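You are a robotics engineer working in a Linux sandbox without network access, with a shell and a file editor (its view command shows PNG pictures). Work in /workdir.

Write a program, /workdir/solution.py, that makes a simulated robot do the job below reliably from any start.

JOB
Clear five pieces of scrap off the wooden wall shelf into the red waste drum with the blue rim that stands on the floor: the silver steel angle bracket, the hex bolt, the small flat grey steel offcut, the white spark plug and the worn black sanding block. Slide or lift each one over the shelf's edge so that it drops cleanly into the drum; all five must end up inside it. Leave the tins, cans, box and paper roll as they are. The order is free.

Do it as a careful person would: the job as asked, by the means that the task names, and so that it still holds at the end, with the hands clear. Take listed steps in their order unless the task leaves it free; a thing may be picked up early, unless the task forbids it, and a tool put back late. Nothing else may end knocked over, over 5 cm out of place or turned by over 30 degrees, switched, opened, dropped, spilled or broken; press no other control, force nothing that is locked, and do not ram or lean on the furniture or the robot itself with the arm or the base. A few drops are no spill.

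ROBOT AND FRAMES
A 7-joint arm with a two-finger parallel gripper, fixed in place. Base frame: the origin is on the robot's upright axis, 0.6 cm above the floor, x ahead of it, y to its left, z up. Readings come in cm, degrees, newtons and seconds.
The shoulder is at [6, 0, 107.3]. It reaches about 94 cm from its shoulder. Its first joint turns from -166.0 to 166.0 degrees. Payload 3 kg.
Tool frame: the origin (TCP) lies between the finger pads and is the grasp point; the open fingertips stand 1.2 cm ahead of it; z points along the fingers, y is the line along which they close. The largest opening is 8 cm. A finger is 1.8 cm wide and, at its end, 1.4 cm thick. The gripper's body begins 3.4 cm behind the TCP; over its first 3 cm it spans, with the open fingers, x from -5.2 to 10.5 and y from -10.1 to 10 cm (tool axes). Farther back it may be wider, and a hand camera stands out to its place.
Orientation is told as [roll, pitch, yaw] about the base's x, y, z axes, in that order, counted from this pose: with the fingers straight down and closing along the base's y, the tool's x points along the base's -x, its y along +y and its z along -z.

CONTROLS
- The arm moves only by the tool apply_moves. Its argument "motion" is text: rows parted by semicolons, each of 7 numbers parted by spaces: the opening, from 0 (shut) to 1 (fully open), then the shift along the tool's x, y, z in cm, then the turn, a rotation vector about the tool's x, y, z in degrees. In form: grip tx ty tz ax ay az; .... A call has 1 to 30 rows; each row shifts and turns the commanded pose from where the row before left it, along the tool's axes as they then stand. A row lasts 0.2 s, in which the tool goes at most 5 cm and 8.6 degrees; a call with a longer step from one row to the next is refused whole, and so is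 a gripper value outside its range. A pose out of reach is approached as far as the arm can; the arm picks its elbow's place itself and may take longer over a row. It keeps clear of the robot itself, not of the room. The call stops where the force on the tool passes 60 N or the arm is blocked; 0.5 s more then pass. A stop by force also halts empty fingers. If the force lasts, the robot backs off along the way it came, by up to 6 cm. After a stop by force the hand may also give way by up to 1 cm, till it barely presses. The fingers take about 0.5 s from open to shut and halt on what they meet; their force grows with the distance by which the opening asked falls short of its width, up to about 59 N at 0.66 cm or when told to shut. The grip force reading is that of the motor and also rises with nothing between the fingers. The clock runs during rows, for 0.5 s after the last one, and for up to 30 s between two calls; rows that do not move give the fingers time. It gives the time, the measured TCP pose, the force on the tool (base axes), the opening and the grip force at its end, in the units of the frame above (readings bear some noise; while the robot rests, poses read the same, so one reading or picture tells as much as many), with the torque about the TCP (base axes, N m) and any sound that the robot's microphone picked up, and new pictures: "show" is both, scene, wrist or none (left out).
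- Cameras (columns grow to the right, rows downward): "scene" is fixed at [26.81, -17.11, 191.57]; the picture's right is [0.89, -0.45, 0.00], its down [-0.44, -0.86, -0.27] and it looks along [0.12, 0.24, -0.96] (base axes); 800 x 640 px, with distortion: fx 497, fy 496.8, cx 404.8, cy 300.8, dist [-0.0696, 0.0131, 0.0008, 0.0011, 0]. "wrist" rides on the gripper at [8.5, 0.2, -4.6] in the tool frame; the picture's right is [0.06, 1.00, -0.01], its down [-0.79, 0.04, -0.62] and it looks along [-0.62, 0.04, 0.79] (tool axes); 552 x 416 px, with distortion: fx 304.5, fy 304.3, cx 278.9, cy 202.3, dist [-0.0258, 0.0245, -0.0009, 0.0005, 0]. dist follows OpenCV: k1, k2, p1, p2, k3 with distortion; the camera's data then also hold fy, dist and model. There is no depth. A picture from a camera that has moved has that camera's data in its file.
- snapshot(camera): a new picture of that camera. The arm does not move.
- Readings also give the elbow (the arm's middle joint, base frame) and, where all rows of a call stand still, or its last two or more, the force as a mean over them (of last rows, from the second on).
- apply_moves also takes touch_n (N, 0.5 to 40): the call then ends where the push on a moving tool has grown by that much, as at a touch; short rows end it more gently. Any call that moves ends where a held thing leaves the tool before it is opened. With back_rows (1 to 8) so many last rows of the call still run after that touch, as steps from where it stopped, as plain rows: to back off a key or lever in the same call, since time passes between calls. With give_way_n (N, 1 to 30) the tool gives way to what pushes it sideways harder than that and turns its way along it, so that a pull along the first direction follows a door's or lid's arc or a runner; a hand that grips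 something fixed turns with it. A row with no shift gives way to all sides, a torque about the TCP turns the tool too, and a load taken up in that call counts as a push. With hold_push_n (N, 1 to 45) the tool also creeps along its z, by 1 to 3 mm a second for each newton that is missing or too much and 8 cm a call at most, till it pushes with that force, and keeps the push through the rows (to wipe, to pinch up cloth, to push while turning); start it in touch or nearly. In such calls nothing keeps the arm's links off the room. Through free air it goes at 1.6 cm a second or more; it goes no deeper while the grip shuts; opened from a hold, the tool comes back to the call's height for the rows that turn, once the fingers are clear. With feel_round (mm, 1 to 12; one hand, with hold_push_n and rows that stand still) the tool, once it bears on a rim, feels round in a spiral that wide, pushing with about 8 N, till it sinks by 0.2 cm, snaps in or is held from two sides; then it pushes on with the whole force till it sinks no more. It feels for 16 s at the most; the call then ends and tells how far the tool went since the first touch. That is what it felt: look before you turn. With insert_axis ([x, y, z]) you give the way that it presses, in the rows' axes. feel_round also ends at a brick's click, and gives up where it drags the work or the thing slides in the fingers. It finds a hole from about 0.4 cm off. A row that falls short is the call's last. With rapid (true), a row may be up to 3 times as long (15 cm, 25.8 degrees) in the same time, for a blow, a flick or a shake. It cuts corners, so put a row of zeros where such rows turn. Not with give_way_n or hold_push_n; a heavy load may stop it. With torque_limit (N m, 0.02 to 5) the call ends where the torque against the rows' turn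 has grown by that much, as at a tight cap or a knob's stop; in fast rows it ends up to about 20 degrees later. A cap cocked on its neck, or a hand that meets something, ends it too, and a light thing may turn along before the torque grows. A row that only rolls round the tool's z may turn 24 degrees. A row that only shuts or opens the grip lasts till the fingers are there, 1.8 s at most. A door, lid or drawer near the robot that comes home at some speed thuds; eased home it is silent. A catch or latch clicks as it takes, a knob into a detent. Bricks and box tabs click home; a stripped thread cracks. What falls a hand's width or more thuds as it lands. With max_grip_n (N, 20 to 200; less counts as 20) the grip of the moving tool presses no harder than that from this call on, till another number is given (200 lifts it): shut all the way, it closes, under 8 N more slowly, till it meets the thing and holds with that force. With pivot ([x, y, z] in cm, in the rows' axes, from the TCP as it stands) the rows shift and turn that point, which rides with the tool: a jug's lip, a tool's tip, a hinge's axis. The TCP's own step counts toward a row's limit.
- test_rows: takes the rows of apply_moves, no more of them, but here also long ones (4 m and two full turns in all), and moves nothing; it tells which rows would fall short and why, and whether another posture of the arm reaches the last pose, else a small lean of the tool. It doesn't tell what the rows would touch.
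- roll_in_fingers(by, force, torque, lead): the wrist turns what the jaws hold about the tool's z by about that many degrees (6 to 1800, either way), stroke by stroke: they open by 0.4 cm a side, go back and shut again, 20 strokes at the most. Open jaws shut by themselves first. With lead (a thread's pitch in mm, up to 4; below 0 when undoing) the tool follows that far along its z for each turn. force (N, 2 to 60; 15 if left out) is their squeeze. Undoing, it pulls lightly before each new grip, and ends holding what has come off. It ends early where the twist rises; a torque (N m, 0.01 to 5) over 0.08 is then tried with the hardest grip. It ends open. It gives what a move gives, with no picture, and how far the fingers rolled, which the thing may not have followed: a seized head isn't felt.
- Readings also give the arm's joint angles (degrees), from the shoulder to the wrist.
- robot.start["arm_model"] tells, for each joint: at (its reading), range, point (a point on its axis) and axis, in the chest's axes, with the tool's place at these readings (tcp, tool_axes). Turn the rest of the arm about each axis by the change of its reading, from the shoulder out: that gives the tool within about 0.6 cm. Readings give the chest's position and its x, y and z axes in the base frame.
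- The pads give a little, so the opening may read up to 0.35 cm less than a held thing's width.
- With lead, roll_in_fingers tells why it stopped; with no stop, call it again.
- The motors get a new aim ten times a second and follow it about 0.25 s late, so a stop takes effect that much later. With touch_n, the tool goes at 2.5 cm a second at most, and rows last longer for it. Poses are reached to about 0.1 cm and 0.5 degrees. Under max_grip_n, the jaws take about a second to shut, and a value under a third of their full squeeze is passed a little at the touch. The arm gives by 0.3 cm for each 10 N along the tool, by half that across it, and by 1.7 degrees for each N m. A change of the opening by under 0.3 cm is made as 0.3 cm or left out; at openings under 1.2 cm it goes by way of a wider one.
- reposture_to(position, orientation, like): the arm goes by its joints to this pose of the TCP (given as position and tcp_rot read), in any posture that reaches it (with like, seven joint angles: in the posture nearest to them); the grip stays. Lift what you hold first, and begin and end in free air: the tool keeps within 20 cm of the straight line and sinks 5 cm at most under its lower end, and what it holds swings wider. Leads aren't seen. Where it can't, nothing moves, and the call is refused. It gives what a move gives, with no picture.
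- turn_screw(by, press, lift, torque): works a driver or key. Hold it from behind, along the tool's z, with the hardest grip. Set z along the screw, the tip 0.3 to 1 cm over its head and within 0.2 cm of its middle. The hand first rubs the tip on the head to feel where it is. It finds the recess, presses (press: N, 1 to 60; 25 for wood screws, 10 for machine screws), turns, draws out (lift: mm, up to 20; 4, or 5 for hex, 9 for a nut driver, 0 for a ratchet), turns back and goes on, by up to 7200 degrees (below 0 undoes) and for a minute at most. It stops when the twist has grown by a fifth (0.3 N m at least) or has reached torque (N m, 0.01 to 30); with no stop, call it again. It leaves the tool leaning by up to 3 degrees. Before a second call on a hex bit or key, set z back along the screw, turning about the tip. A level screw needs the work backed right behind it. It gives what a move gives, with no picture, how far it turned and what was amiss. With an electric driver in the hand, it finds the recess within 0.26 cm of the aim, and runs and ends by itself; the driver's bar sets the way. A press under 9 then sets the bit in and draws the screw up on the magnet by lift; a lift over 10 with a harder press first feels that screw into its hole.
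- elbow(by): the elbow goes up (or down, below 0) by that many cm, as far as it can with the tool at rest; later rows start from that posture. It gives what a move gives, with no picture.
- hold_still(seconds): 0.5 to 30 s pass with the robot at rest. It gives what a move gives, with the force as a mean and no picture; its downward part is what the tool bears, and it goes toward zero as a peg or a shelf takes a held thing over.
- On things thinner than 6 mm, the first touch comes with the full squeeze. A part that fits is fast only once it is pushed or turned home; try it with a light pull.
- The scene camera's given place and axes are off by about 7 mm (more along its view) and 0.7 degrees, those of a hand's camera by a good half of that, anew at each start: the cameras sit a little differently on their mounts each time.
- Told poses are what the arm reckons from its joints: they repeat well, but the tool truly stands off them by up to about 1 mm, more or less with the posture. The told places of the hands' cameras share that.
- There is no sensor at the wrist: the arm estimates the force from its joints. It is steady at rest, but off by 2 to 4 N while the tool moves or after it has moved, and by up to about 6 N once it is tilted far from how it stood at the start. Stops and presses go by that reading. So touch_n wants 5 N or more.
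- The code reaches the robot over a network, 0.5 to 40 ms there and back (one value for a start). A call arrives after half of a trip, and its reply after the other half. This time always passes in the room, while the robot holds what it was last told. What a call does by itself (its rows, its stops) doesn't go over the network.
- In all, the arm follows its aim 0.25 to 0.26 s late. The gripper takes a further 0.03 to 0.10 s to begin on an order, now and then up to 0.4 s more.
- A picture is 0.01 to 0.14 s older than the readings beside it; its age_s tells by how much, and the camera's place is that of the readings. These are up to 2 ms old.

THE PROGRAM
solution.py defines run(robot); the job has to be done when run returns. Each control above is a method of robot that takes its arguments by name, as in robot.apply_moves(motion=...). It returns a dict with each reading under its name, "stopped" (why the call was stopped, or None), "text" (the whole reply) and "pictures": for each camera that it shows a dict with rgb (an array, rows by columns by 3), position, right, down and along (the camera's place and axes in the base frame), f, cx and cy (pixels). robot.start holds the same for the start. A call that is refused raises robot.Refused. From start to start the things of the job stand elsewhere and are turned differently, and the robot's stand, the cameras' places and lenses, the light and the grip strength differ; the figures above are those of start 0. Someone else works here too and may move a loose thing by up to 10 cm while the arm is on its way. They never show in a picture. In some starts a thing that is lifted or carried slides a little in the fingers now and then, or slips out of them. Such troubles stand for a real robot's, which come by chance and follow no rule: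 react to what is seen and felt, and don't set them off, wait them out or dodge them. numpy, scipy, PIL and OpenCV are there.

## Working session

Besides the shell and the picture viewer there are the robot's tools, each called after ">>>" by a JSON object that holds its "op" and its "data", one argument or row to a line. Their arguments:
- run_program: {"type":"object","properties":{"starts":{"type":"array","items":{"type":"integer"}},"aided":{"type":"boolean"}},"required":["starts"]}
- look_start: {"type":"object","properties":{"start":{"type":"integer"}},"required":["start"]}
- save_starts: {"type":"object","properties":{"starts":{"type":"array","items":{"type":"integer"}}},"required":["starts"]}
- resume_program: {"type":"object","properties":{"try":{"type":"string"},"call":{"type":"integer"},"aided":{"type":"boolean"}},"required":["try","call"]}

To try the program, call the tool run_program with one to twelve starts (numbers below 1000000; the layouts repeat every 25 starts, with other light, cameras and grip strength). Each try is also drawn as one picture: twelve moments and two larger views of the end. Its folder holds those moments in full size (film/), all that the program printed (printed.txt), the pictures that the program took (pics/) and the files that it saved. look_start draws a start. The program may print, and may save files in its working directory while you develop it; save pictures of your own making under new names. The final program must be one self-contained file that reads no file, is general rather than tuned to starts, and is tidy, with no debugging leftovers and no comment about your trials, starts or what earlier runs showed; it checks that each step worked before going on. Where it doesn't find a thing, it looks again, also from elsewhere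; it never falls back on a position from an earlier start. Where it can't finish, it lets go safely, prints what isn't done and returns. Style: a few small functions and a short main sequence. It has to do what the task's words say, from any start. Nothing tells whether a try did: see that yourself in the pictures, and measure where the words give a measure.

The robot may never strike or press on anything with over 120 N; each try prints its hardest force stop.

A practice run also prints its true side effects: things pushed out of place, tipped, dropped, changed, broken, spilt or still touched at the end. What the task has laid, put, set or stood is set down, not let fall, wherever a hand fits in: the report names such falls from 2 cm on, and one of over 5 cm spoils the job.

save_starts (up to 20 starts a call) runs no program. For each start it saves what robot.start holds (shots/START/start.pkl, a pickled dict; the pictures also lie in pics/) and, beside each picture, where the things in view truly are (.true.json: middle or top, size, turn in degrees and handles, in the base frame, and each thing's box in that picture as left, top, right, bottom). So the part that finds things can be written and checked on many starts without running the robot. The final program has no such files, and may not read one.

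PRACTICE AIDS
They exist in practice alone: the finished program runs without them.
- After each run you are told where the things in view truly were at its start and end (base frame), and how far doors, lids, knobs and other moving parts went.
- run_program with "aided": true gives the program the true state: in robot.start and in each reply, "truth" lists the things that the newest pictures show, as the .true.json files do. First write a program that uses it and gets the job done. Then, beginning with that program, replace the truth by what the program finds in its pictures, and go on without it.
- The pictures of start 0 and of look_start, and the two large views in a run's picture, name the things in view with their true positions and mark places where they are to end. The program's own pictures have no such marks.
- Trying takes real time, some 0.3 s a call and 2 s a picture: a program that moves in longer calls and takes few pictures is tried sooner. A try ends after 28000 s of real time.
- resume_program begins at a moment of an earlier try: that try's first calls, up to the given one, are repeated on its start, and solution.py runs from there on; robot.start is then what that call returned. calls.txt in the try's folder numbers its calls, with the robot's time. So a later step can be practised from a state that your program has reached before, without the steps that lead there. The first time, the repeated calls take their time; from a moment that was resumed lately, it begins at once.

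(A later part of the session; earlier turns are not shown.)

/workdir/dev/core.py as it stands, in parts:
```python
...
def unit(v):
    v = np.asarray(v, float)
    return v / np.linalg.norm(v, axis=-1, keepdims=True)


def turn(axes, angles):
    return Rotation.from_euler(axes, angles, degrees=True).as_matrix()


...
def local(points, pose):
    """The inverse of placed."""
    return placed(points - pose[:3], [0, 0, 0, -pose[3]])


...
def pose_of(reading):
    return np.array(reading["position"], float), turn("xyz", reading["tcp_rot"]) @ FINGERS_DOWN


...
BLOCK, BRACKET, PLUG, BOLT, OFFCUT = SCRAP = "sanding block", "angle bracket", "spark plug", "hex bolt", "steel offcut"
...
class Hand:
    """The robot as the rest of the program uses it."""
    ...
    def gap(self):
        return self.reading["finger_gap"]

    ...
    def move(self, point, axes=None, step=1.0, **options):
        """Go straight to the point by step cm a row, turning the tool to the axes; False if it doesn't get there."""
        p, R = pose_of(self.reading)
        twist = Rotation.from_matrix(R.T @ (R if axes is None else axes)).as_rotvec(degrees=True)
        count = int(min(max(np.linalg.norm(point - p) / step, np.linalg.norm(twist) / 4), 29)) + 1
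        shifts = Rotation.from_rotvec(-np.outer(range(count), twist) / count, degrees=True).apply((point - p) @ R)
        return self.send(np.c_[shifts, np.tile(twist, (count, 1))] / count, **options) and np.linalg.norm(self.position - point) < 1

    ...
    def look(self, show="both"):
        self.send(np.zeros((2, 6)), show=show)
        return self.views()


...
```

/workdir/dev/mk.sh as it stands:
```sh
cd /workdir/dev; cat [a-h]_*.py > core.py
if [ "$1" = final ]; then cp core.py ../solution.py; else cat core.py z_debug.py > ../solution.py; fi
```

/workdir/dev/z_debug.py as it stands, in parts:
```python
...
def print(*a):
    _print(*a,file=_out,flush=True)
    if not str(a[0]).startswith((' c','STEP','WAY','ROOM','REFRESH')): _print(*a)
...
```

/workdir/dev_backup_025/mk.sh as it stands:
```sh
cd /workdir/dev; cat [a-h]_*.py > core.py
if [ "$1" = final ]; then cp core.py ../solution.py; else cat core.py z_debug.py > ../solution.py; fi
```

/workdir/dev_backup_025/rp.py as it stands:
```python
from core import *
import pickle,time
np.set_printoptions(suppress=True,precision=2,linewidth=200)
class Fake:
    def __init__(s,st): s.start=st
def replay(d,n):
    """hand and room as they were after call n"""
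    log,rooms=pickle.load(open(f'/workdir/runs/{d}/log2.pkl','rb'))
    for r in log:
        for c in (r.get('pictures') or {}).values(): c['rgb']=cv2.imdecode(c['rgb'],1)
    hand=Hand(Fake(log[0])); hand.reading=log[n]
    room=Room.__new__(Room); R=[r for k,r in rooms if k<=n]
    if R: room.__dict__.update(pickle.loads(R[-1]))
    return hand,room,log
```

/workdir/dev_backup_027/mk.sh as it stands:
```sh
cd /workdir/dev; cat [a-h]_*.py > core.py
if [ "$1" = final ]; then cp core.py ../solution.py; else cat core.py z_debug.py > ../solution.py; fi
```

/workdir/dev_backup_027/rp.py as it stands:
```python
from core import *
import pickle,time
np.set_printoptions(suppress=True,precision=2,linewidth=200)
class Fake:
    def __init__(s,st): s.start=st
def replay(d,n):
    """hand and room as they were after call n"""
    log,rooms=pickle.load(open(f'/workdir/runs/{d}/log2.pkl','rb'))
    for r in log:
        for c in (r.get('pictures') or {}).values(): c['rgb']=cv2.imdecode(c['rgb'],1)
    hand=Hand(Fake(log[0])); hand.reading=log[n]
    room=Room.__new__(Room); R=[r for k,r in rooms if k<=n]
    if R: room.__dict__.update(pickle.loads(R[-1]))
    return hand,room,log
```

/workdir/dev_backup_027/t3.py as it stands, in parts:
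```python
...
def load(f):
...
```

>>> {"op": "run_program", "data": {
  "starts": [147,138],
  "aided": true
}}

```text
start 147: the program ran to its end; ended at 361 s after 142 calls; force stops 0; side effects: none; picture: runs/060_start147/film.png
truly, at the start (base frame, cm): steel bracket middle [91.0, -15.8, 94.6], turned -169.0 degrees; waste drum middle [32.8, -31.2, 31.2], turned 160.0 degrees; hex bolt middle [66.9, 4.9, 93.1], turned -47.0 degrees; steel offcut middle [81.7, 7.2, 92.3], turned 114.0 degrees; spark plug middle [50.3, 15.5, 92.9], turned -42.0 degrees; sanding block middle [27.6, 47.8, 93.8], turned -172.0 degrees; zinc spray can middle [38.5, 39.9, 102.1], turned -29.0 degrees; combination spanner middle [47.9, 53.0, 128.6], turned -130.0 degrees; combination spanner middle [52.0, 49.3, 128.1], turned 49.0 degrees; combination spanner middle [43.8, 56.6, 129.1], turned -133.0 degrees; seam sealer tin middle [50.0, 34.0, 99.1], turned -44.0 degrees; combination spanner middle [39.6, 60.2, 129.6], turned 140.0 degrees; combination spanner middle [35.5, 63.9, 130.1], turned -42.0 degrees; cavity wax can middle [61.9, 34.6, 102.1], turned -32.0 degrees; combination spanner middle [31.4, 67.5, 130.6], turned -146.0 degrees; stone chip tin middle [21.3, 59.3, 95.6], turned -47.0 degrees
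truly, at the end (base frame, cm): steel bracket middle [35.5, -28.9, 3.5], turned -122.0 degrees; waste drum middle [32.8, -31.2, 31.2], turned 160.0 degrees; hex bolt middle [41.6, -20.7, 1.9], turned 165.0 degrees; steel offcut middle [18.1, -33.2, 1.1], turned -25.0 degrees; spark plug middle [22.0, -35.0, 1.8], turned -26.0 degrees; sanding block middle [27.3, -23.9, 4.4], turned -40.0 degrees

start 138: the program ran to its end; ended at 467 s after 195 calls; force stops 0; side effects: none; picture: runs/060_start138/film.png
truly, at the start (base frame, cm): steel bracket middle [90.9, 0.7, 95.2], turned 84.0 degrees; waste drum middle [40.9, -18.8, 31.1], turned -68.0 degrees; hex bolt middle [71.1, 15.8, 93.6], turned -38.0 degrees; steel offcut middle [89.5, 19.4, 92.9], turned -110.0 degrees; spark plug middle [55.2, 30.3, 93.5], turned -48.0 degrees; sanding block middle [34.2, 60.7, 94.4], turned -147.0 degrees; abrasive discs box middle [71.1, 33.4, 106.2], turned -107.0 degrees; seam sealer tin middle [57.3, 44.5, 99.7], turned -63.0 degrees; primer can middle [81.4, 24.3, 102.7], turned 8.0 degrees
truly, at the end (base frame, cm): steel bracket middle [34.1, -11.4, 3.8], turned 60.0 degrees; waste drum middle [40.9, -18.8, 31.1], turned -68.0 degrees; hex bolt middle [30.9, -21.5, 2.5], turned -157.0 degrees; steel offcut middle [90.7, 22.2, 92.9], turned -114.0 degrees; spark plug middle [28.1, -12.7, 2.4], turned 142.0 degrees; sanding block middle [43.3, -16.1, 3.3], turned 35.0 degrees
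! failed c117 slide drag steel offcut
! failed c133 slide drag steel offcut
! failed c149 slide drag steel offcut
Not done: not known to be in the drum: steel offcut
```

```bash
cd /workdir && sh dev/mk.sh final && grep -n "ROOM" runs/060_start138/debug.txt | cut -c1-600; awk '/ c10[0-9] /,/ c15[2] /' runs/060_start138/debug.txt | cut -c1-220 | head -120
```

```text
34:ROOM t50 [  1.    85.29  92.79 -48.35] drum (array([104.17, -39.34, -30.05]), np.float64(17.9)) {'box': (85.3, 17.8), 'big tin': (67.8, 15.1), 'can 1': (99.0, 19.4), 'small tin': (20.5, 18.1), 'can 2': (52.3, 21.8), 'can 3': (78.5, 30.7), 'paper roll': (121.3, 25.3), 'sanding block': (40.3, 8.5), 'angle bracket': (123.0, 10.9), 'spark plug': (77.1, 3.9), 'hex bolt': (98.4, 6.1), 'steel offcut': (108.0, 22.3)}
257:ROOM t22 [  1.02  85.24  92.68 -48.32] drum (array([104.17, -39.38, -29.83]), np.float64(17.9)) {'box': (85.3, 17.8), 'big tin': (67.8, 15.1), 'small tin': (20.5, 18.1), 'can 1': (99.0, 19.4), 'can 2': (52.3, 21.7), 'can 3': (78.3, 30.0), 'paper roll': (121.5, 25.5), 'steel offcut': (106.7, 25.1)}
 c100 t243.9 rows3  [108.3  -40.12 -14.03] F [1.0, -0.9, 0.0] gap 2.2 0.0  
STEP t2.2 drag steel offcut cost 13.2 at [ 2.8 -4.5  2.3] z [-0.51  0.63] cam 117 gap 8.0 spare 0.2 SHIFT [  5.13 -14.1 ]
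WAY t0.2 [(108, -40, -14), (108, -3, 7), (106, 7, 8)] spare 3.8 
 c101 t248.5 rows1 reposture_to [108.28  -2.67   7.31] F [-0.2, 0.6, -0.5] gap 2.2 0.0  
 c102 t249.6 rows1 reposture_to [106.45   6.95   7.75] F [1.0, -0.2, 1.1] gap 2.2 0.1  
 c103 t251.1 rows3  [106.38   7.     7.78] F [1.5, -0.5, 1.2] gap 7.97 0.0  
 c104 t252.0 rows2 {'show': 'both'} [106.38   7.     7.78] F [1.5, -0.5, 1.1] gap 7.97 0.1  
REFRESH t0.1 ['angle bracket gone', 'steel offcut d=[ 0.18 -0.05  1.61] agree 0.87 err [ 0.08 -0.02]']
STEP t2.1 drag steel offcut cost 14.5 at [ 2.8 -4.9  2.5] z [-0.55  0.6 ] cam 114 gap 8.0 spare 0.1 SHIFT [  0. -15.]
 c105 t255.1 rows1 {'touch_n': 10} [106.31   6.86   8.02] F [0.7, 1.2, -0.1] gap 7.97 0.2  
 c106 t259.8 rows21 {'touch_n': 10} [106.33  15.82   3.52] F [-0.2, 0.7, -0.1] gap 7.97 0.1  
 c107 t261.3 rows5 {'touch_n': 10} [105.19  17.6    3.02] F [1.2, -0.5, 0.2] gap 7.97 0.0  
 c108 t263.9 rows11 {'touch_n': 6} [105.21  17.6    2.41] F [1.1, 0.9, 3.0] gap 7.97 0.1 stopped in row 10: TOUCH 
 c109 t264.6 rows1  [105.19  17.56   2.38] F [0.8, 0.4, 5.9] gap 7.97 0.1  
 c110 t265.3 rows1  [105.24  17.6    2.32] F [0.5, 1.0, 7.9] gap 7.97 0.1  
 c111 t266.0 rows1  [105.2   17.59   2.27] F [0.6, 0.7, 9.9] gap 7.97 0.1  
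 c112 t272.6 rows30 {'touch_n': 20} [105.17   2.67   2.16] F [3.2, 3.4, 5.2] gap 8.0 1.2  
 c113 t273.3 rows1  [105.29   2.44   2.78] F [0.6, -0.9, -0.8] gap 7.97 0.0  
 c114 t274.4 rows3  [105.28   2.46   2.78] F [0.6, -1.0, -0.9] gap 7.97 0.2  
 c115 t275.5 rows3  [106.54   0.77   3.54] F [0.7, 0.7, 0.2] gap 7.97 0.0  
 c116 t277.2 rows6  [108.01  -0.96   8.04] F [0.5, 1.0, -0.9] gap 7.97 0.0  
 c117 t278.2 rows2 {'show': 'both'} [108.03  -0.99   8.05] F [0.4, 0.9, -0.7] gap 7.97 0.0  
REFRESH t0.1 ['steel offcut d=[0.11 0.41 1.76] agree 0.87 err [-0.01 -0.01]']
! failed c117 slide drag steel offcut
STEP t4.5 drag steel offcut cost 12.5 at [ 2.5 -5.   2.5] z [-0.52  0.56] cam 117 gap 8.0 spare 0.2 SHIFT [  5.13 -14.1 ]
WAY t0.2 [(108, -1, 8), (106, 8, 8)] spare 5.7 
 c118 t284.1 rows1 reposture_to [105.94   7.59   8.08] F [-0.2, -0.9, -0.2] gap 7.97 0.1  
 c119 t285.2 rows3  [105.93   7.59   7.98] F [0.1, -0.6, -0.5] gap 7.97 0.1  
 c120 t286.1 rows2 {'show': 'both'} [105.93   7.59   7.99] F [0.2, -0.6, -0.6] gap 7.97 0.0  
REFRESH t0.1 ['steel offcut d=[ 0.11 -0.07 -1.33] agree 0.86 err [ 0.09 -0.08]']
STEP t2.5 drag steel offcut cost 17.0 at [ 2.8 -4.9  2.3] z [-0.54  0.62] cam 117 gap 8.0 spare 0.0 SHIFT [  0. -15.]
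 c121 t289.7 rows2 {'touch_n': 10} [106.25   7.2    7.88] F [-0.1, 1.3, -1.4] gap 7.97 0.0  
 c122 t294.5 rows21 {'touch_n': 10} [106.3   16.28   3.31] F [0.4, -0.9, 1.5] gap 7.97 0.1  
 c123 t296.0 rows5 {'touch_n': 10} [104.99  17.95   2.84] F [-0.1, 0.7, 0.6] gap 7.97 0.1  
 c124 t299.1 rows12 {'touch_n': 6} [105.1   17.93   2.19] F [0.1, 1.3, 3.3] gap 7.97 0.0 stopped in row 12: TOUCH 
 c125 t299.8 rows1  [105.12  17.9    2.14] F [-0.7, 1.0, 5.8] gap 7.97 0.0  
 c126 t300.5 rows1  [105.11  17.9    2.1 ] F [0.1, 0.8, 8.1] gap 7.97 0.1  
 c127 t301.2 rows1  [105.1   17.92   2.06] F [-0.2, 0.6, 9.4] gap 7.97 0.0  
 c128 t307.7 rows30 {'touch_n': 20} [104.79   3.02   1.94] F [3.5, 4.5, 5.4] gap 7.97 0.4  
 c129 t308.6 rows1  [104.93   2.93   2.53] F [1.1, 2.2, -0.1] gap 7.97 0.0  
 c130 t309.7 rows3  [104.92   2.95   2.54] F [0.9, 2.3, -0.2] gap 7.97 0.0  
 c131 t310.8 rows3  [106.19   1.2    3.39] F [-0.1, 0.4, 0.5] gap 7.97 0.1  
 c132 t312.6 rows6  [107.74  -0.55   7.84] F [1.8, 0.1, -0.4] gap 7.97 0.2  
 c133 t313.5 rows2 {'show': 'both'} [107.74  -0.54   7.84] F [1.8, 0.0, -0.2] gap 7.97 0.0  
REFRESH t0.1 ['steel offcut d=[-0.06  0.34 -1.77] agree 0.88 err [ 0.03 -0.04]']
! failed c133 slide drag steel offcut
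STEP t4.8 drag steel offcut cost 13.8 at [ 3.  -4.8  2.5] z [-0.56  0.55] cam 118 gap 8.0 spare 0.2 SHIFT [  0. -15.]
WAY t0.1 [(108, -1, 8), (106, 8, 8)] spare 5.8 
 c134 t320.5 rows1 reposture_to [106.08   7.46   7.99] F [0.3, 0.0, 0.0] gap 7.97 0.0  
 c135 t322.4 rows3  [106.     7.51   8.  ] F [0.0, -0.3, 0.0] gap 7.97 0.0  
 c136 t323.3 rows2 {'show': 'both'} [106.     7.51   8.  ] F [0.1, -0.2, 0.1] gap 7.97 0.0  
REFRESH t0.1 ['steel offcut d=[ 0.03  0.01 -0.07] agree 0.88 err [ 0.06 -0.03]']
STEP t4.7 drag steel offcut cost 12.5 at [ 3.  -4.9  2.5] z [-0.56  0.57] cam 118 gap 8.0 spare 0.3 SHIFT [  0. -15.]
 c137 t329.0 rows1 {'touch_n': 10} [106.03   7.61   7.98] F [0.2, 0.4, 0.4] gap 7.97 0.1  
 c138 t333.5 rows20 {'touch_n': 10} [106.    16.52   3.55] F [0.7, -0.1, 0.3] gap 7.97 0.1  
 c139 t335.0 rows5 {'touch_n': 10} [104.84  18.14   3.04] F [0.2, -1.3, 0.5] gap 7.97 0.0  
 c140 t338.6 rows12 {'touch_n': 6} [104.79  18.13   2.32] F [0.7, -1.1, 1.6] gap 7.97 0.1 stopped in row 12: TOUCH 
 c141 t339.3 rows1  [104.81  18.13   2.27] F [-0.1, -0.7, 4.8] gap 7.97 0.0  
 c142 t340.1 rows1  [104.8   18.1    2.24] F [0.7, -0.6, 6.3] gap 7.97 0.1  
 c143 t340.8 rows1  [104.89  18.15   2.16] F [0.4, -1.0, 9.5] gap 7.97 0.0  
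 c144 t347.3 rows30 {'touch_n': 20} [104.53   3.4    2.01] F [7.7, 6.1, 8.9] gap 8.0 1.3  
 c145 t348.0 rows1  [104.73   3.03   2.4 ] F [1.1, -0.9, -1.4] gap 7.97 0.1  
 c146 t349.1 rows3  [104.75   3.04   2.45] F [1.2, -0.9, -1.4] gap 7.97 0.1  
 c147 t350.3 rows3  [106.02   1.46   3.53] F [1.3, 0.3, -0.4] gap 7.97 0.0  
 c148 t351.8 rows5  [107.51  -0.07   7.99] F [1.3, 0.8, -0.4] gap 7.97 0.1  
 c149 t352.7 rows2 {'show': 'both'} [107.5   -0.05   7.95] F [1.4, 0.7, -0.4] gap 7.97 0.0  
REFRESH t0.1 ['steel offcut d=[   0.97    2.17 -358.59] agree 0.84 err [0.03 0.04]']
! failed c149 slide drag steel offcut
STEP none t8.1
WAY t0.2 [(108, 0, 8), (104, -35, 16)] spare 5.8 
 c150 t364.6 rows1 reposture_to [103.65 -35.18  15.98] F [-1.1, 1.4, 0.0] gap 7.97 0.0  
 c151 t365.5 rows2 {'show': 'none'} [103.66 -35.18  15.96] F [-0.9, 1.3, -0.2] gap 7.97 0.0  
 c152 t366.6 rows3  [103.66 -35.18  15.97] F [-1.1, 1.3, -0.2] gap 7.97 0.1  
```

```bash
cd /workdir && ls runs/060_start138/ | head -60; cat dev/sheet.py
```

```text
calls.txt
debug.txt
film
film.png
fit_030.jpg
fit_041.jpg
fit_049.jpg
fit_059.jpg
fit_067.jpg
fit_077.jpg
fit_085.jpg
fit_096.jpg
fit_104.jpg
fit_117.jpg
fit_120.jpg
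fit_133.jpg
fit_136.jpg
fit_149.jpg
log2.pkl
pics
printed.txt
solution.py
import sys,glob,cv2,numpy as np
d=sys.argv[1]; F=sorted(glob.glob(f'/workdir/runs/{d}/fit_*.jpg'))
if len(sys.argv)>2: F=[f for f in F if int(f[-7:-4]) in map(int,sys.argv[2:])]
I=[]
for f in F:
    im=cv2.imread(f); cv2.putText(im,f[-7:-4],(5,20),0,.7,(0,255,255),2); I.append(im)
n=min(3,len(I))
while len(I)%n: I.append(I[0]*0)
S=np.vstack([np.hstack(I[i:i+n]) for i in range(0,len(I),n)])
if len(I)>4: S=cv2.resize(S,None,fx=.75,fy=.75,interpolation=cv2.INTER_AREA)
cv2.imwrite('/workdir/pics/sheet.png',S)
```

```bash
cd /workdir && python dev/sheet.py 060_start138 104 117 120 133 136 149
```

```text
(no output)
```

View /workdir/pics/sheet.png

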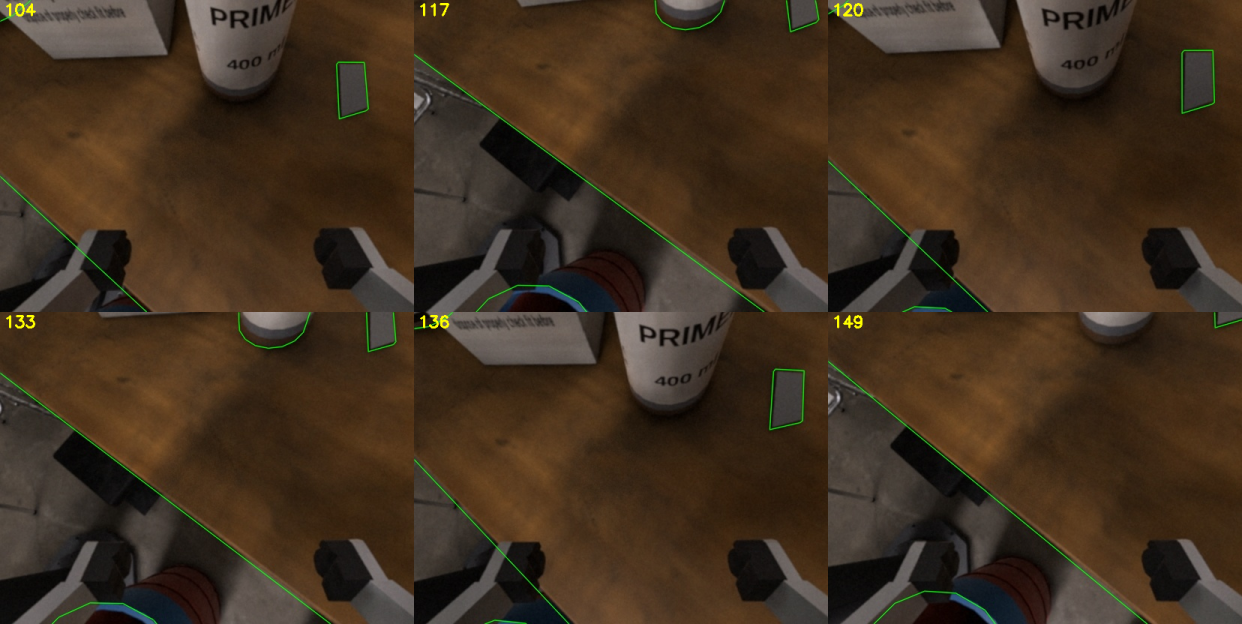

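```bash
cd /workdir && cat dev/rp.py; cat > dev/t44.py <<'E'
import sys,pickle,glob,re; sys.path.insert(0,'/workdir/dev')
from core import *
np.set_printoptions(suppress=True,precision=2,linewidth=200)
# all logged offcut drags: where the lowest corner stood in the piece's frame, and whether it came along
for f in sorted(glob.glob('/workdir/runs/0[2-6]*/log2.pkl')):
    d=f.split('/')[-2]
    if int(d[:3])<25: continue
    txt=open(f.replace('log2.pkl','debug.txt')).read()
    if 'drag steel offcut' not in txt: continue
    try: log,rooms=pickle.load(open(f,'rb'))
    except Exception as e: print(d,e); continue
    step=None
    for line in txt.split('\n'):
        if line.startswith('STEP'): step=line
        m=re.match(r" c(\d+) .*'touch_n': 20",line)
        if m and 'drag steel offcut' in step:
            n=int(m[1]); before=[pickle.loads(r) for k,r in rooms if k<n][-1]; after=[pickle.loads(r) for k,r in rooms if k>n]
            after=after[0] if after else before
            p,R=pose_of(log[n-1]); g=log[n-1]['finger_gap']; p2,_=pose_of(log[n])
            C=np.array([p+R@[x,s*(g/2+y),1.2] for x in(-.9,.9) for y in (0,1.4) for s in(-1,1)])
            pose=before['things'][OFFCUT]; L=local(C,pose); o=np.argsort(L[:,2])
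            q=after['things'].get(OFFCUT)
            print(d,n,'gap %.0f'%g,'corner',L[o[0]],'2nd',L[o[1]],'pull',local(pose[:3]+p2-p,pose)[:2],'came',None if q is None else local(q[:3],pose)[:2])
E
python dev/t44.py
```

```text
from core import *
import pickle,time
np.set_printoptions(suppress=True,precision=2,linewidth=200)
_vi=View.__init__
def _vinit(s,camera,picture,balls):
    _vi(s,camera,picture,balls); s.rgb=cv2.undistort(np.ascontiguousarray(picture['rgb']),np.block([[np.diag(s.focal), s.centre[:, None]], [UP]]),np.array(picture['dist'],float))
View.__init__=_vinit
Room.margin=0.2
class Fake:
    def __init__(s,st): s.start=st
def replay(d,n):
    """hand and room as they were after call n"""
    log,rooms=pickle.load(open(f'/workdir/runs/{d}/log2.pkl','rb'))
    for r in log:
        for c in (r.get('pictures') or {}).values(): c['rgb']=cv2.imdecode(c['rgb'],1)
    hand=Hand(Fake(log[0])); hand.reading=log[n]
    room=Room.__new__(Room); R=[r for k,r in rooms if k<=n]
    if R: room.__dict__.update(pickle.loads(R[-1]))
    return hand,room,log
025_start13 108 gap 8 corner [1.31 0.39 0.18] 2nd [ 1.55 -0.98  0.28] pull [14.8  -2.62] came [-0.02 -0.04]
025_start13 121 gap 8 corner [1.35 0.77 0.28] 2nd [ 1.63 -0.6   0.29] pull [14.65 -2.57] came [ 0.01 -0.05]
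025_start13 137 gap 8 corner [1.33 0.41 0.21] 2nd [ 1.54 -0.97  0.3 ] pull [14.75 -3.01] came [ 0.07 -0.07]
025_start13 150 gap 8 corner [1.39 0.39 0.17] 2nd [ 1.58 -0.99  0.32] pull [14.62 -2.58] came [14.65 -2.27]
025_start4 119 gap 0 corner [-0.89  0.01  0.24] 2nd [ 0.13 -0.94  0.25] pull [-3.29 -9.37] came [-3.47 -9.56]
026_start18 134 gap 8 corner [0.84 0.73 0.24] 2nd [2.17 0.28 0.31] pull [8.   5.95] came [8.08 6.04]
026_start2 119 gap 8 corner [ 0.83 -0.14  0.19] 2nd [ 0.06 -1.31  0.21] pull [-2.01 -9.66] came [-2.04 -9.81]
026_start22 115 gap 0 corner [-0.79  0.05  0.16] 2nd [0.46 0.68 0.27] pull [-4.01  9.  ] came [-3.88  8.97]
028_start38 117 gap 8 corner [ 0.95 -0.33  0.25] 2nd [ 2.35 -0.29  0.29] pull [14.76 -2.22] came [14.81 -2.27]
028_start63 131 gap 8 corner [1.67 0.28 0.07] 2nd [ 1.85 -1.1   0.25] pull [12.74 -7.25] came [ 2.1  -1.22]
028_start63 154 gap 0 corner [ 2.1   0.3  -0.06] 2nd [ 1.09 -1.15  0.24] pull [ 8.89 -4.27] came [ 8.97 -4.17]
028_start88 140 gap 8 corner [1.7  0.33 0.08] 2nd [ 1.93 -1.05  0.22] pull [14.3  -2.36] came [-0.06  0.01]
028_start88 162 gap 8 corner [ 1.7   0.18 -0.04] 2nd [ 1.92 -1.18  0.18] pull [14.58 -2.28] came [15.1  -2.17]
029_start27 112 gap 8 corner [-3.59 -9.42  0.3 ] 2nd [-3.01 -8.14  0.31] pull [-1.45 -9.92] came [-1.45 -9.94]
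029_start29 119 gap 0 corner [-0.9   0.23  0.32] 2nd [ 0.11 -0.74  0.32] pull [-3.15 -9.27] came [-3.17 -9.32]
029_start32 116 gap 8 corner [-5.65 -8.42  0.03] 2nd [-4.96 -7.2   0.04] pull [ 0.29 -5.84] came [ 0.1  -6.09]
029_start39 111 gap 0 corner [0.39 0.29 0.26] 2nd [-0.9  -0.26  0.35] pull [ 4.73 -8.39] came [ 4.42 -7.67]
029_start47 112 gap 0 corner [-0.87  0.06  0.26] 2nd [0.4  0.66 0.32] pull [-4.02  8.94] came [-4.    8.56]
030_start52 112 gap 8 corner [-3.84 -7.85  0.02] 2nd [ 0.12 -1.02  0.02] pull [-0.64 -2.17] came [ 3.9 -3.4]
030_start54 118 gap 0 corner [-1.    0.24  0.31] 2nd [-0.   -0.74  0.32] pull [-1.88 -5.55] came [-1.93 -5.64]
030_start57 100 gap 8 corner [-0.47  0.88  0.28] 2nd [-4.27 -9.23  0.28] pull [-5.98 -8.06] came [-6.1  -8.08]
036_start64 114 gap 0 corner [ 1.62 -0.32 -0.01] 2nd [ 0.25 -1.43  0.33] pull [ 4.99 -8.46] came [ 5.09 -8.63]
036_start72 110 gap 0 corner [-0.85 -0.28  0.25] 2nd [0.38 0.38 0.29] pull [-4.12  8.92] came [-4.15  8.88]
050_start115 142 gap 0 corner [0.9  1.72 0.27] 2nd [-0.01  0.66  0.27] pull [-5.52  1.74] came [-5.57  1.83]
050_start115 178 gap 0 corner [-1.45  1.59  0.29] 2nd [-0.94  0.29  0.3 ] pull [-2.96  0.09] came [-3.13  0.03]
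050_start13 125 gap 8 corner [1.61 0.31 0.15] 2nd [ 1.85 -1.06  0.25] pull [14.53 -2.33] came [-0.01 -0.05]
050_start13 142 gap 8 corner [1.63 0.3  0.08] 2nd [ 1.84 -1.08  0.26] pull [14.99 -2.33] came [14.37 -2.33]
054_start135 142 gap 0 corner [-1.84 -1.37  0.24] 2nd [ 0.75 -0.29  0.24] pull [ 0.01 -2.92] came [-0.13 -3.02]
058_start138 119 gap 8 corner [1.65 0.22 0.08] 2nd [ 1.86 -1.14  0.32] pull [13.02 -7.3 ] came [12.68 -7.1 ]
058_start147 94 gap 0 corner [-0.73  0.19  0.14] 2nd [0.53 0.78 0.32] pull [-4.01  9.17] came [-3.97  8.86]
060_start138 112 gap 8 corner [1.7  0.17 0.09] 2nd [ 1.87 -1.21  0.29] pull [13.07 -7.2 ] came [-0.42 -0.04]
060_start138 128 gap 8 corner [1.69 0.22 0.11] 2nd [ 1.87 -1.16  0.25] pull [12.86 -7.53] came [-0.3  -0.17]
060_start138 144 gap 8 corner [1.6  0.27 0.07] 2nd [ 1.87 -1.1   0.24] pull [12.94 -7.09] came [-2.38  0.13]
060_start147 115 gap 0 corner [-0.83  0.1   0.22] 2nd [0.42 0.73 0.32] pull [-4.07  9.13] came [-3.92  8.86]
```

```bash
cd /workdir && sed -n 95,135p runs/057_start138/calls.txt | cut -c1-170
```

```text
95 210.8 s reposture_to
96 211.7 s apply_moves
97 226.8 s apply_moves
98 228.3 s apply_moves
99 231.2 s apply_moves
100 232.8 s apply_moves
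101 238.8 s reposture_to
102 240.6 s reposture_to
103 242.7 s apply_moves
104 243.6 s apply_moves
105 245.9 s apply_moves
106 248.9 s apply_moves
107 250.6 s apply_moves
108 253.3 s apply_moves
109 255.6 s apply_moves
110 256.7 s apply_moves
111 257.5 s reposture_to
112 258.7 s reposture_to
113 261.1 s reposture_to
114 262.3 s reposture_to
115 263.2 s apply_moves
116 276.2 s apply_moves
117 277.7 s apply_moves
118 280.4 s apply_moves
119 281.8 s apply_moves
120 287.7 s reposture_to
121 290.7 s reposture_to
122 292.7 s apply_moves
123 293.7 s apply_moves
124 297.5 s reposture_to
125 298.6 s apply_moves
126 299.6 s apply_moves
127 303.2 s apply_moves
128 307.8 s apply_moves
129 309.3 s apply_moves
130 312.3 s apply_moves
131 313.0 s apply_moves
132 313.7 s apply_moves
133 314.4 s apply_moves
134 320.9 s apply_moves
135 321.7 s apply_moves
```

```bash
cd /workdir && cat > dev/exp_tail.py <<'E'

def run(robot):
    np.set_printoptions(suppress=True, precision=2)
    hand = Hand(robot)
    out = turn("z", -48.35) @ unit([0, -1, 0])
    def tell(tag):
        r = hand.reading
        t = [t for t in r.get("truth") or [] if "offcut" in t["name"]]
        print(tag, hand.position, r["tcp_rot"], "F", r["contact_force"], t[0]["centre"] if t else None)
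    hand.look(); tell("start")
    for k in range(5):
        hand.move(hand.position + out * 0.4, step=0.1, show="both"); tell(k)
E
cat dev/core.py dev/exp_tail.py > solution.py
```

```text
(no output)
```

>>> {"op": "resume_program", "data": {
  "try": "060_start138",
  "call": 111,
  "aided": true
}}

```text
start 138: the program crashed; ended at 266 s after 0 calls; force stops 0; side effects: steel offcut is still touched; picture: runs/061_start138/film.png
truly, at the start (base frame, cm): steel bracket middle [90.9, 0.7, 95.2], turned 84.0 degrees; waste drum middle [40.9, -18.8, 31.1], turned -68.0 degrees; hex bolt middle [71.1, 15.8, 93.6], turned -38.0 degrees; steel offcut middle [89.5, 19.4, 92.9], turned -110.0 degrees; spark plug middle [55.2, 30.3, 93.5], turned -48.0 degrees; sanding block middle [34.2, 60.7, 94.4], turned -147.0 degrees; abrasive discs box middle [71.1, 33.4, 106.2], turned -107.0 degrees; seam sealer tin middle [57.3, 44.5, 99.7], turned -63.0 degrees; primer can middle [81.4, 24.3, 102.7], turned 8.0 degrees
truly, at the end (base frame, cm): steel bracket middle [34.1, -11.4, 3.8], turned 60.0 degrees; waste drum middle [40.9, -18.8, 31.1], turned -68.0 degrees; hex bolt middle [30.9, -21.5, 2.5], turned -157.0 degrees; steel offcut middle [89.5, 19.4, 92.9], turned -110.0 degrees; spark plug middle [28.1, -12.7, 2.4], turned 142.0 degrees; sanding block middle [43.3, -16.1, 3.3], turned 35.0 degrees; primer can middle [81.4, 24.3, 102.7], turned 8.0 degrees; abrasive discs box middle [71.1, 33.4, 106.2], turned -107.0 degrees; cavity wax can middle [74.9, 46.0, 102.7], turned -13.0 degrees; seam sealer tin middle [57.3, 44.5, 99.7], turned -63.0 degrees; masking paper roll middle [101.3, 11.6, 128.7], turned -54.0 degrees
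Traceback (most recent call last):
  File "solution.py", line 1328, in run
    hand = Hand(robot)
  File "solution.py", line 1015, in __init__
    self.robot, self.arm, self.reading = robot, Arm(robot.start), robot.start
                                                ~~~^^^^^^^^^^^^^
  File "solution.py", line 88, in __init__
    camera, (p, R) = start["pictures"]["wrist"], pose_of(start)
                     ~~~~~~~~~~~~~~~~~^^^^^^^^^
KeyError: 'wrist'
```

```bash
cd /workdir && sed -i 's/^def run(robot):/Arm = lambda start: None\ndef run(robot):/' dev/exp_tail.py && cat dev/core.py dev/exp_tail.py > solution.py
```

```text
(no output)
```

>>> {"op": "resume_program", "data": {
  "try": "060_start138",
  "call": 111,
  "aided": true
}}

```text
start 138: the program crashed; ended at 267 s after 1 calls; force stops 0; side effects: steel offcut is still touched; picture: runs/062_start138/film.png
truly, at the start (base frame, cm): steel bracket middle [90.9, 0.7, 95.2], turned 84.0 degrees; waste drum middle [40.9, -18.8, 31.1], turned -68.0 degrees; hex bolt middle [71.1, 15.8, 93.6], turned -38.0 degrees; steel offcut middle [89.5, 19.4, 92.9], turned -110.0 degrees; spark plug middle [55.2, 30.3, 93.5], turned -48.0 degrees; sanding block middle [34.2, 60.7, 94.4], turned -147.0 degrees; abrasive discs box middle [71.1, 33.4, 106.2], turned -107.0 degrees; seam sealer tin middle [57.3, 44.5, 99.7], turned -63.0 degrees; primer can middle [81.4, 24.3, 102.7], turned 8.0 degrees
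truly, at the end (base frame, cm): steel bracket middle [34.1, -11.4, 3.8], turned 60.0 degrees; waste drum middle [40.9, -18.8, 31.1], turned -68.0 degrees; hex bolt middle [30.9, -21.5, 2.5], turned -157.0 degrees; steel offcut middle [89.5, 19.4, 92.9], turned -110.0 degrees; spark plug middle [28.1, -12.7, 2.4], turned 142.0 degrees; sanding block middle [43.3, -16.1, 3.3], turned 35.0 degrees; primer can middle [81.4, 24.3, 102.7], turned 8.0 degrees; abrasive discs box middle [71.1, 33.4, 106.2], turned -107.0 degrees; cavity wax can middle [74.9, 46.0, 102.7], turned -13.0 degrees; seam sealer tin middle [57.3, 44.5, 99.7], turned -63.0 degrees; masking paper roll middle [101.3, 11.6, 128.7], turned -54.0 degrees
Traceback (most recent call last):
  File "solution.py", line 1335, in run
    hand.look(); tell("start")
    ~~~~~~~~~^^
  File "solution.py", line 1090, in look
    return self.views()
           ~~~~~~~~~~^^
  File "solution.py", line 1085, in views
    balls = self.arm.balls(self.posture[None], self.arm.hand(self.gap))[0]
            ^^^^^^^^^^^^^^
AttributeError: 'NoneType' object has no attribute 'balls'
```

```bash
cd /workdir && sed -i 's/^Arm = lambda start: None/Arm = lambda start: None\nHand.views = lambda self: []/' dev/exp_tail.py && cat dev/core.py dev/exp_tail.py > solution.py
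```

```text
(no output)
```

>>> {"op": "resume_program", "data": {
  "try": "060_start138",
  "call": 111,
  "aided": true
}}

```text
start 138: the program ran to its end; ended at 274 s after 6 calls; force stops 0; side effects: the hand isn't clear of steel offcut; picture: runs/063_start138/film.png
truly, at the start (base frame, cm): steel bracket middle [90.9, 0.7, 95.2], turned 84.0 degrees; waste drum middle [40.9, -18.8, 31.1], turned -68.0 degrees; hex bolt middle [71.1, 15.8, 93.6], turned -38.0 degrees; steel offcut middle [89.5, 19.4, 92.9], turned -110.0 degrees; spark plug middle [55.2, 30.3, 93.5], turned -48.0 degrees; sanding block middle [34.2, 60.7, 94.4], turned -147.0 degrees; abrasive discs box middle [71.1, 33.4, 106.2], turned -107.0 degrees; seam sealer tin middle [57.3, 44.5, 99.7], turned -63.0 degrees; primer can middle [81.4, 24.3, 102.7], turned 8.0 degrees
truly, at the end (base frame, cm): steel bracket middle [34.1, -11.4, 3.8], turned 60.0 degrees; waste drum middle [40.9, -18.8, 31.1], turned -68.0 degrees; hex bolt middle [30.9, -21.5, 2.5], turned -157.0 degrees; steel offcut middle [89.8, 20.5, 92.9], turned -111.0 degrees; spark plug middle [28.1, -12.7, 2.4], turned 142.0 degrees; sanding block middle [43.3, -16.1, 3.3], turned 35.0 degrees; primer can middle [81.4, 24.3, 102.7], turned 8.0 degrees; abrasive discs box middle [71.1, 33.4, 106.2], turned -107.0 degrees; cavity wax can middle [74.9, 46.0, 102.7], turned -13.0 degrees; seam sealer tin middle [57.3, 44.5, 99.7], turned -63.0 degrees; masking paper roll middle [101.3, 11.6, 128.7], turned -54.0 degrees
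start [84.06 18.37 95.06] [-13.9, 53.8, -113.5] F [0.6, 0.8, 9.8] [89.5, 19.4, 92.9]
0 [83.78 18.12 94.91] [-14.1, 53.7, -113.7] F [0.6, 0.2, 7.6] [89.8, 20.5, 92.9]
1 [83.54 18.07 94.92] [-14.2, 53.8, -113.5] F [4.4, 2.9, 6.4] [89.8, 20.5, 92.9]
2 [83.22 17.9  94.94] [-14.2, 53.9, -113.4] F [4.9, 4.2, 6.7] [89.8, 20.5, 92.9]
3 [82.86 17.65 94.92] [-14.3, 53.9, -113.4] F [3.1, 4.3, 5.9] [89.8, 20.5, 92.9]
4 [82.56 17.41 94.95] [-14.3, 54.0, -113.4] F [4.4, 5.2, 6.0] [89.8, 20.5, 92.9]
```

```bash
cd /workdir && ls runs/063_start138/pics | tail -14; grep -h -A12 offcut shots/13/pics/*.true.json 2>/dev/null | head -5; python - <<'E'
import json,glob
for s in (13,38,4,2):
    for f in glob.glob(f'/workdir/shots/{s}/**/*scene*.true.json',recursive=True):
        J=json.load(open(f)); J=J if isinstance(J,list) else J.get('things',J)
        print(s,[t for t in J if 'offcut' in t['name']])
import cv2,numpy as np
F=sorted(glob.glob('/workdir/runs/063_start138/pics/*wrist.png'))[-6:]
I=[cv2.resize(cv2.imread(f)[200:416,330:552],None,fx=3,fy=3,interpolation=cv2.INTER_CUBIC) for f in F[:2]]
cv2.imwrite('/workdir/pics/sheet.png',np.clip(np.hstack(I)*1.8,0,255).astype(np.uint8))
E
```

```text
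142_wrist.json
142_wrist.png
143_scene.json
143_scene.png
143_wrist.json
143_wrist.png
144_scene.json
144_scene.png
144_wrist.json
144_wrist.png
145_scene.json
145_scene.png
145_wrist.json
145_wrist.png
{"time_s": 0.0, "things": [{"name": "steel bracket", "centre": [90.9, 0.7, 95.2], "size": [14.0, 4.4, 5.0], "yaw": 84.0, "tilt": 0, "foot_top_z": [92.7, 97.7], "box": [309, 501, 371, 536]}, {"name": "waste drum", "centre": [40.9, -18.8, 31.1], "size": [35.0, 34.2, 60.7], "yaw": -68.0, "tilt": 0, "foot_top_z": [0.7, 61.4], "box": [213, 329, 342, 441]}, {"name": "hex bolt", "centre": [71.1, 15.8, 93.6], "size": [2.2, 2.6, 4.3], "yaw": -38.0, "tilt": 98, "foot_top_z": [92.2, 95.1], "box": [368, 408, 380, 426]}, {"name": "steel offcut", "centre": [89.5, 19.4, 92.9], "size": [4.8, 1.9, 0.3], "yaw": -110.0, "tilt": 0, "foot_top_z": [92.7, 93.0], "box": [403, 480, 423, 489]}, {"name": "spark plug", "centre": [55.3, 30.1, 93.5], "size": [1.9, 1.6, 8.3], "yaw": -48.0, "tilt": 93, "foot_top_z": [92.0, 95.0], "box": [394, 334, 422, 353]}, {"name": "sanding block", "centre": [34.2, 60.7, 94.4], "size": [12.4, 6.8, 3.4], "yaw": -147.0, "tilt": 0, "foot_top_z": [92.7, 96.1], "box": [456, 227, 503, 268]}, {"name": "seam sealer tin", "centre": [57.3, 44.5, 99.7], "size": [12.0, 12.0, 14.0], "yaw": -63.0, "tilt": 0, "foot_top_z": [92.7, 106.7], "box": [437, 291, 492, 351]}, {"name": "abrasive discs box", "centre": [71.1, 33.4, 106.2], "size": [8.0, 12.0, 27.0], "yaw": -107.0, "tilt": 0, "foot_top_z": [92.7, 119.7], "box": [423, 338, 476, 418]}, {"name": "zinc spray can", "centre": [51.9, 60.6, 102.7], "size": [6.4, 6.4, 20.0], "yaw": -71.0, "tilt": 0, "foot_top_z": [92.7, 112.7], "box": [492, 253, 536, 310]}, {"name": "combination spanner", "centre": [61.0, 63.4, 128.7], "size": [25.8, 3.8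, 0.7], "yaw": 42.0, "tilt": 90, "foot_top_z": [115.8, 141.6], "box": [553, 206, 619, 292]}, {"name": "cavity wax can", "centre": [74.9, 46.0, 102.7], "size": [6.4, 6.4, 20.0], "yaw": -13.0, "tilt": 0, "foot_top_z": [92.7, 112.7], "box": [478, 361, 523, 404]}, {"name": "combination spanner", "centre": [57.3, 67.5, 129.2], "size": [24.7, 3.6, 0.7], "yaw": -137.0, "tilt": 90, "foot_top_z": [116.8, 141.6], "box": [563, 195, 623, 271]}]}
--
{"time_s": 0.0, "things": [{"name": "steel bracket", "centre": [90.9, 0.7, 95.2], "size": [14.0, 4.4, 5.0], "yaw": 84.0, "tilt": 0, "foot_top_z": [92.7, 97.7], "box": [160, 352, 190, 389]}, {"name": "waste drum", "centre": [40.9, -18.8, 31.1], "size": [35.0, 34.2, 60.7], "yaw": -68.0, "tilt": 0, "foot_top_z": [0.7, 61.4], "box": [-5, -16, 219, 160]}, {"name": "hex bolt", "centre": [71.1, 15.8, 93.6], "size": [2.2, 2.6, 4.3], "yaw": -38.0, "tilt": 98, "foot_top_z": [92.2, 95.1], "box": [198, 294, 220, 319]}, {"name": "steel offcut", "centre": [89.5, 19.4, 92.9], "size": [4.8, 1.9, 0.3], "yaw": -110.0, "tilt": 0, "foot_top_z": [92.7, 93.0], "box": [232, 354, 244, 362]}, {"name": "spark plug", "centre": [55.3, 30.1, 93.5], "size": [1.9, 1.6, 8.3], "yaw": -48.0, "tilt": 93, "foot_top_z": [92.0, 95.0], "box": [278, 208, 319, 256]}, {"name": "sanding block", "centre": [34.2, 60.7, 94.4], "size": [12.4, 6.8, 3.4], "yaw": -147.0, "tilt": 0, "foot_top_z": [92.7, 96.1]}, {"name": "seam sealer tin", "centre": [57.3, 44.5, 99.7], "size": [12.0, 12.0, 14.0], "yaw": -63.0, "tilt": 0, "foot_top_z": [92.7, 106.7], "box": [357, 206, 506, 362]}, {"name": "abrasive discs box", "centre": [71.1, 33.4, 106.2], "size": [8.0, 12.0, 27.0], "yaw": -107.0, "tilt": 0, "foot_top_z": [92.7, 119.7], "box": [278, 275, 383, 428]}, {"name": "zinc spray can", "centre": [51.9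, 60.6, 102.7], "size": [6.4, 6.4, 20.0], "yaw": -71.0, "tilt": 0, "foot_top_z": [92.7, 112.7], "box": [504, 191, 567, 292]}, {"name": "combination spanner", "centre": [61.0, 63.4, 128.7], "size": [25.8, 3.8, 0.7], "yaw": 42.0, "tilt": 90, "foot_top_z": [115.8, 141.6]}, {"name": "cavity wax can", "centre": [74.9, 46.0, 102.7], "size": [6.4, 6.4, 20.0], "yaw": -13.0, "tilt": 0, "foot_top_z": [92.7, 112.7], "box": [367, 312, 445, 427]}, {"name": "combination spanner", "centre": [57.3, 67.5, 129.2], "size": [24.7, 3.6, 0.7], "yaw": -137.0, "tilt": 90, "foot_top_z": [116.8, 141.6]}]}
13 [{'name': 'steel offcut', 'centre': [89.5, 19.4, 92.9], 'size': [4.8, 1.9, 0.3], 'yaw': -110.0, 'tilt': 0, 'foot_top_z': [92.7, 93.0], 'box': [403, 480, 423, 489]}]
38 [{'name': 'steel offcut', 'centre': [89.5, 19.4, 92.9], 'size': [4.8, 1.9, 0.3], 'yaw': -110.0, 'tilt': 0, 'foot_top_z': [92.7, 93.0], 'box': [476, 464, 497, 477]}]
4 [{'name': 'steel offcut', 'centre': [58.1, 29.4, 91.8], 'size': [5.0, 2.0, 0.3], 'yaw': -6.0, 'tilt': 0, 'foot_top_z': [91.7, 92.0], 'box': [367, 438, 377, 463]}]
2 [{'name': 'steel offcut', 'centre': [69.9, 28.2, 91.4], 'size': [5.2, 2.1, 0.3], 'yaw': -12.0, 'tilt': 0, 'foot_top_z': [91.3, 91.6], 'box': [490, 462, 506, 487]}]
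```

View /workdir/pics/sheet.png

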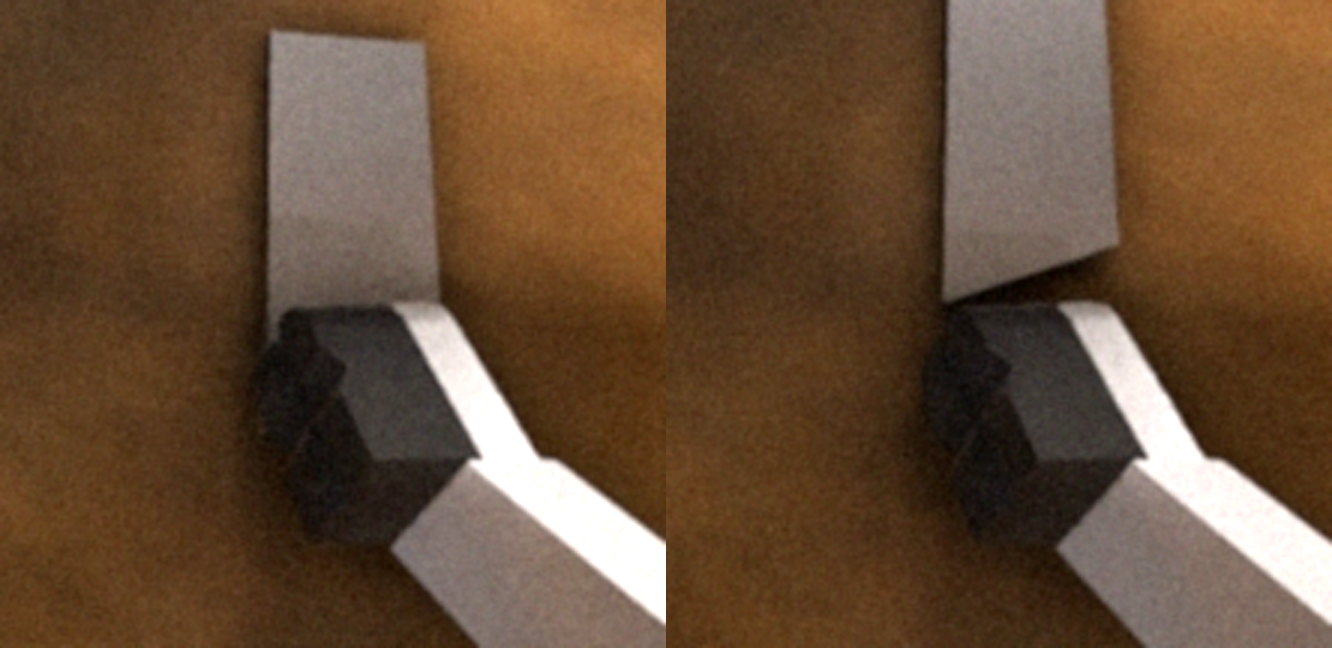

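```bash
cd /workdir && sh dev/mk.sh final; cat dev/ws.py; ls runs/057_start138/pics/*wrist.png | tail -22 | xargs -n1 basename | tr '\n' ' '; sed -n 136,175p runs/057_start138/calls.txt | cut -c1-60 | tr '\n' ';'
```

```text
import sys,glob
from PIL import Image, ImageDraw
run,a,b,n=sys.argv[1],int(sys.argv[2]),int(sys.argv[3]),int(sys.argv[4])
F=sorted(glob.glob(f'/workdir/runs/{run}/pics/*_wrist.png'))[a:b]
w=1500//n; h=w*416//552
W=Image.new('RGB',(n*w,((len(F)+n-1)//n)*h))
for i,f in enumerate(F):
    im=Image.open(f).resize((w,h)); ImageDraw.Draw(im).text((3,3),f[-13:-10],fill=(255,255,0)); W.paste(im,(i%n*w,i//n*h))
W.save(sys.argv[5])
008_wrist.png 012_wrist.png 016_wrist.png 020_wrist.png 025_wrist.png 028_wrist.png 033_wrist.png 047_wrist.png 057_wrist.png 069_wrist.png 079_wrist.png 093_wrist.png 095_wrist.png 101_wrist.png 113_wrist.png 123_wrist.png 135_wrist.png 145_wrist.png 148_wrist.png 162_wrist.png 164_wrist.png 166_wrist.png 136 322.8 s apply_moves;137 323.9 s apply_moves;138 325.6 s apply_moves;139 326.6 s apply_moves;140 329.4 s reposture_to;141 330.3 s apply_moves;142 333.4 s reposture_to;143 334.4 s apply_moves;144 345.7 s reposture_to;145 346.6 s apply_moves;146 347.7 s apply_moves;147 356.8 s reposture_to;148 357.7 s apply_moves;149 358.8 s apply_moves;
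```

```bash
cd /workdir && python dev/ws.py 057_start138 -6 100 3 pics/sheet.png
```

```text
(no output)
```

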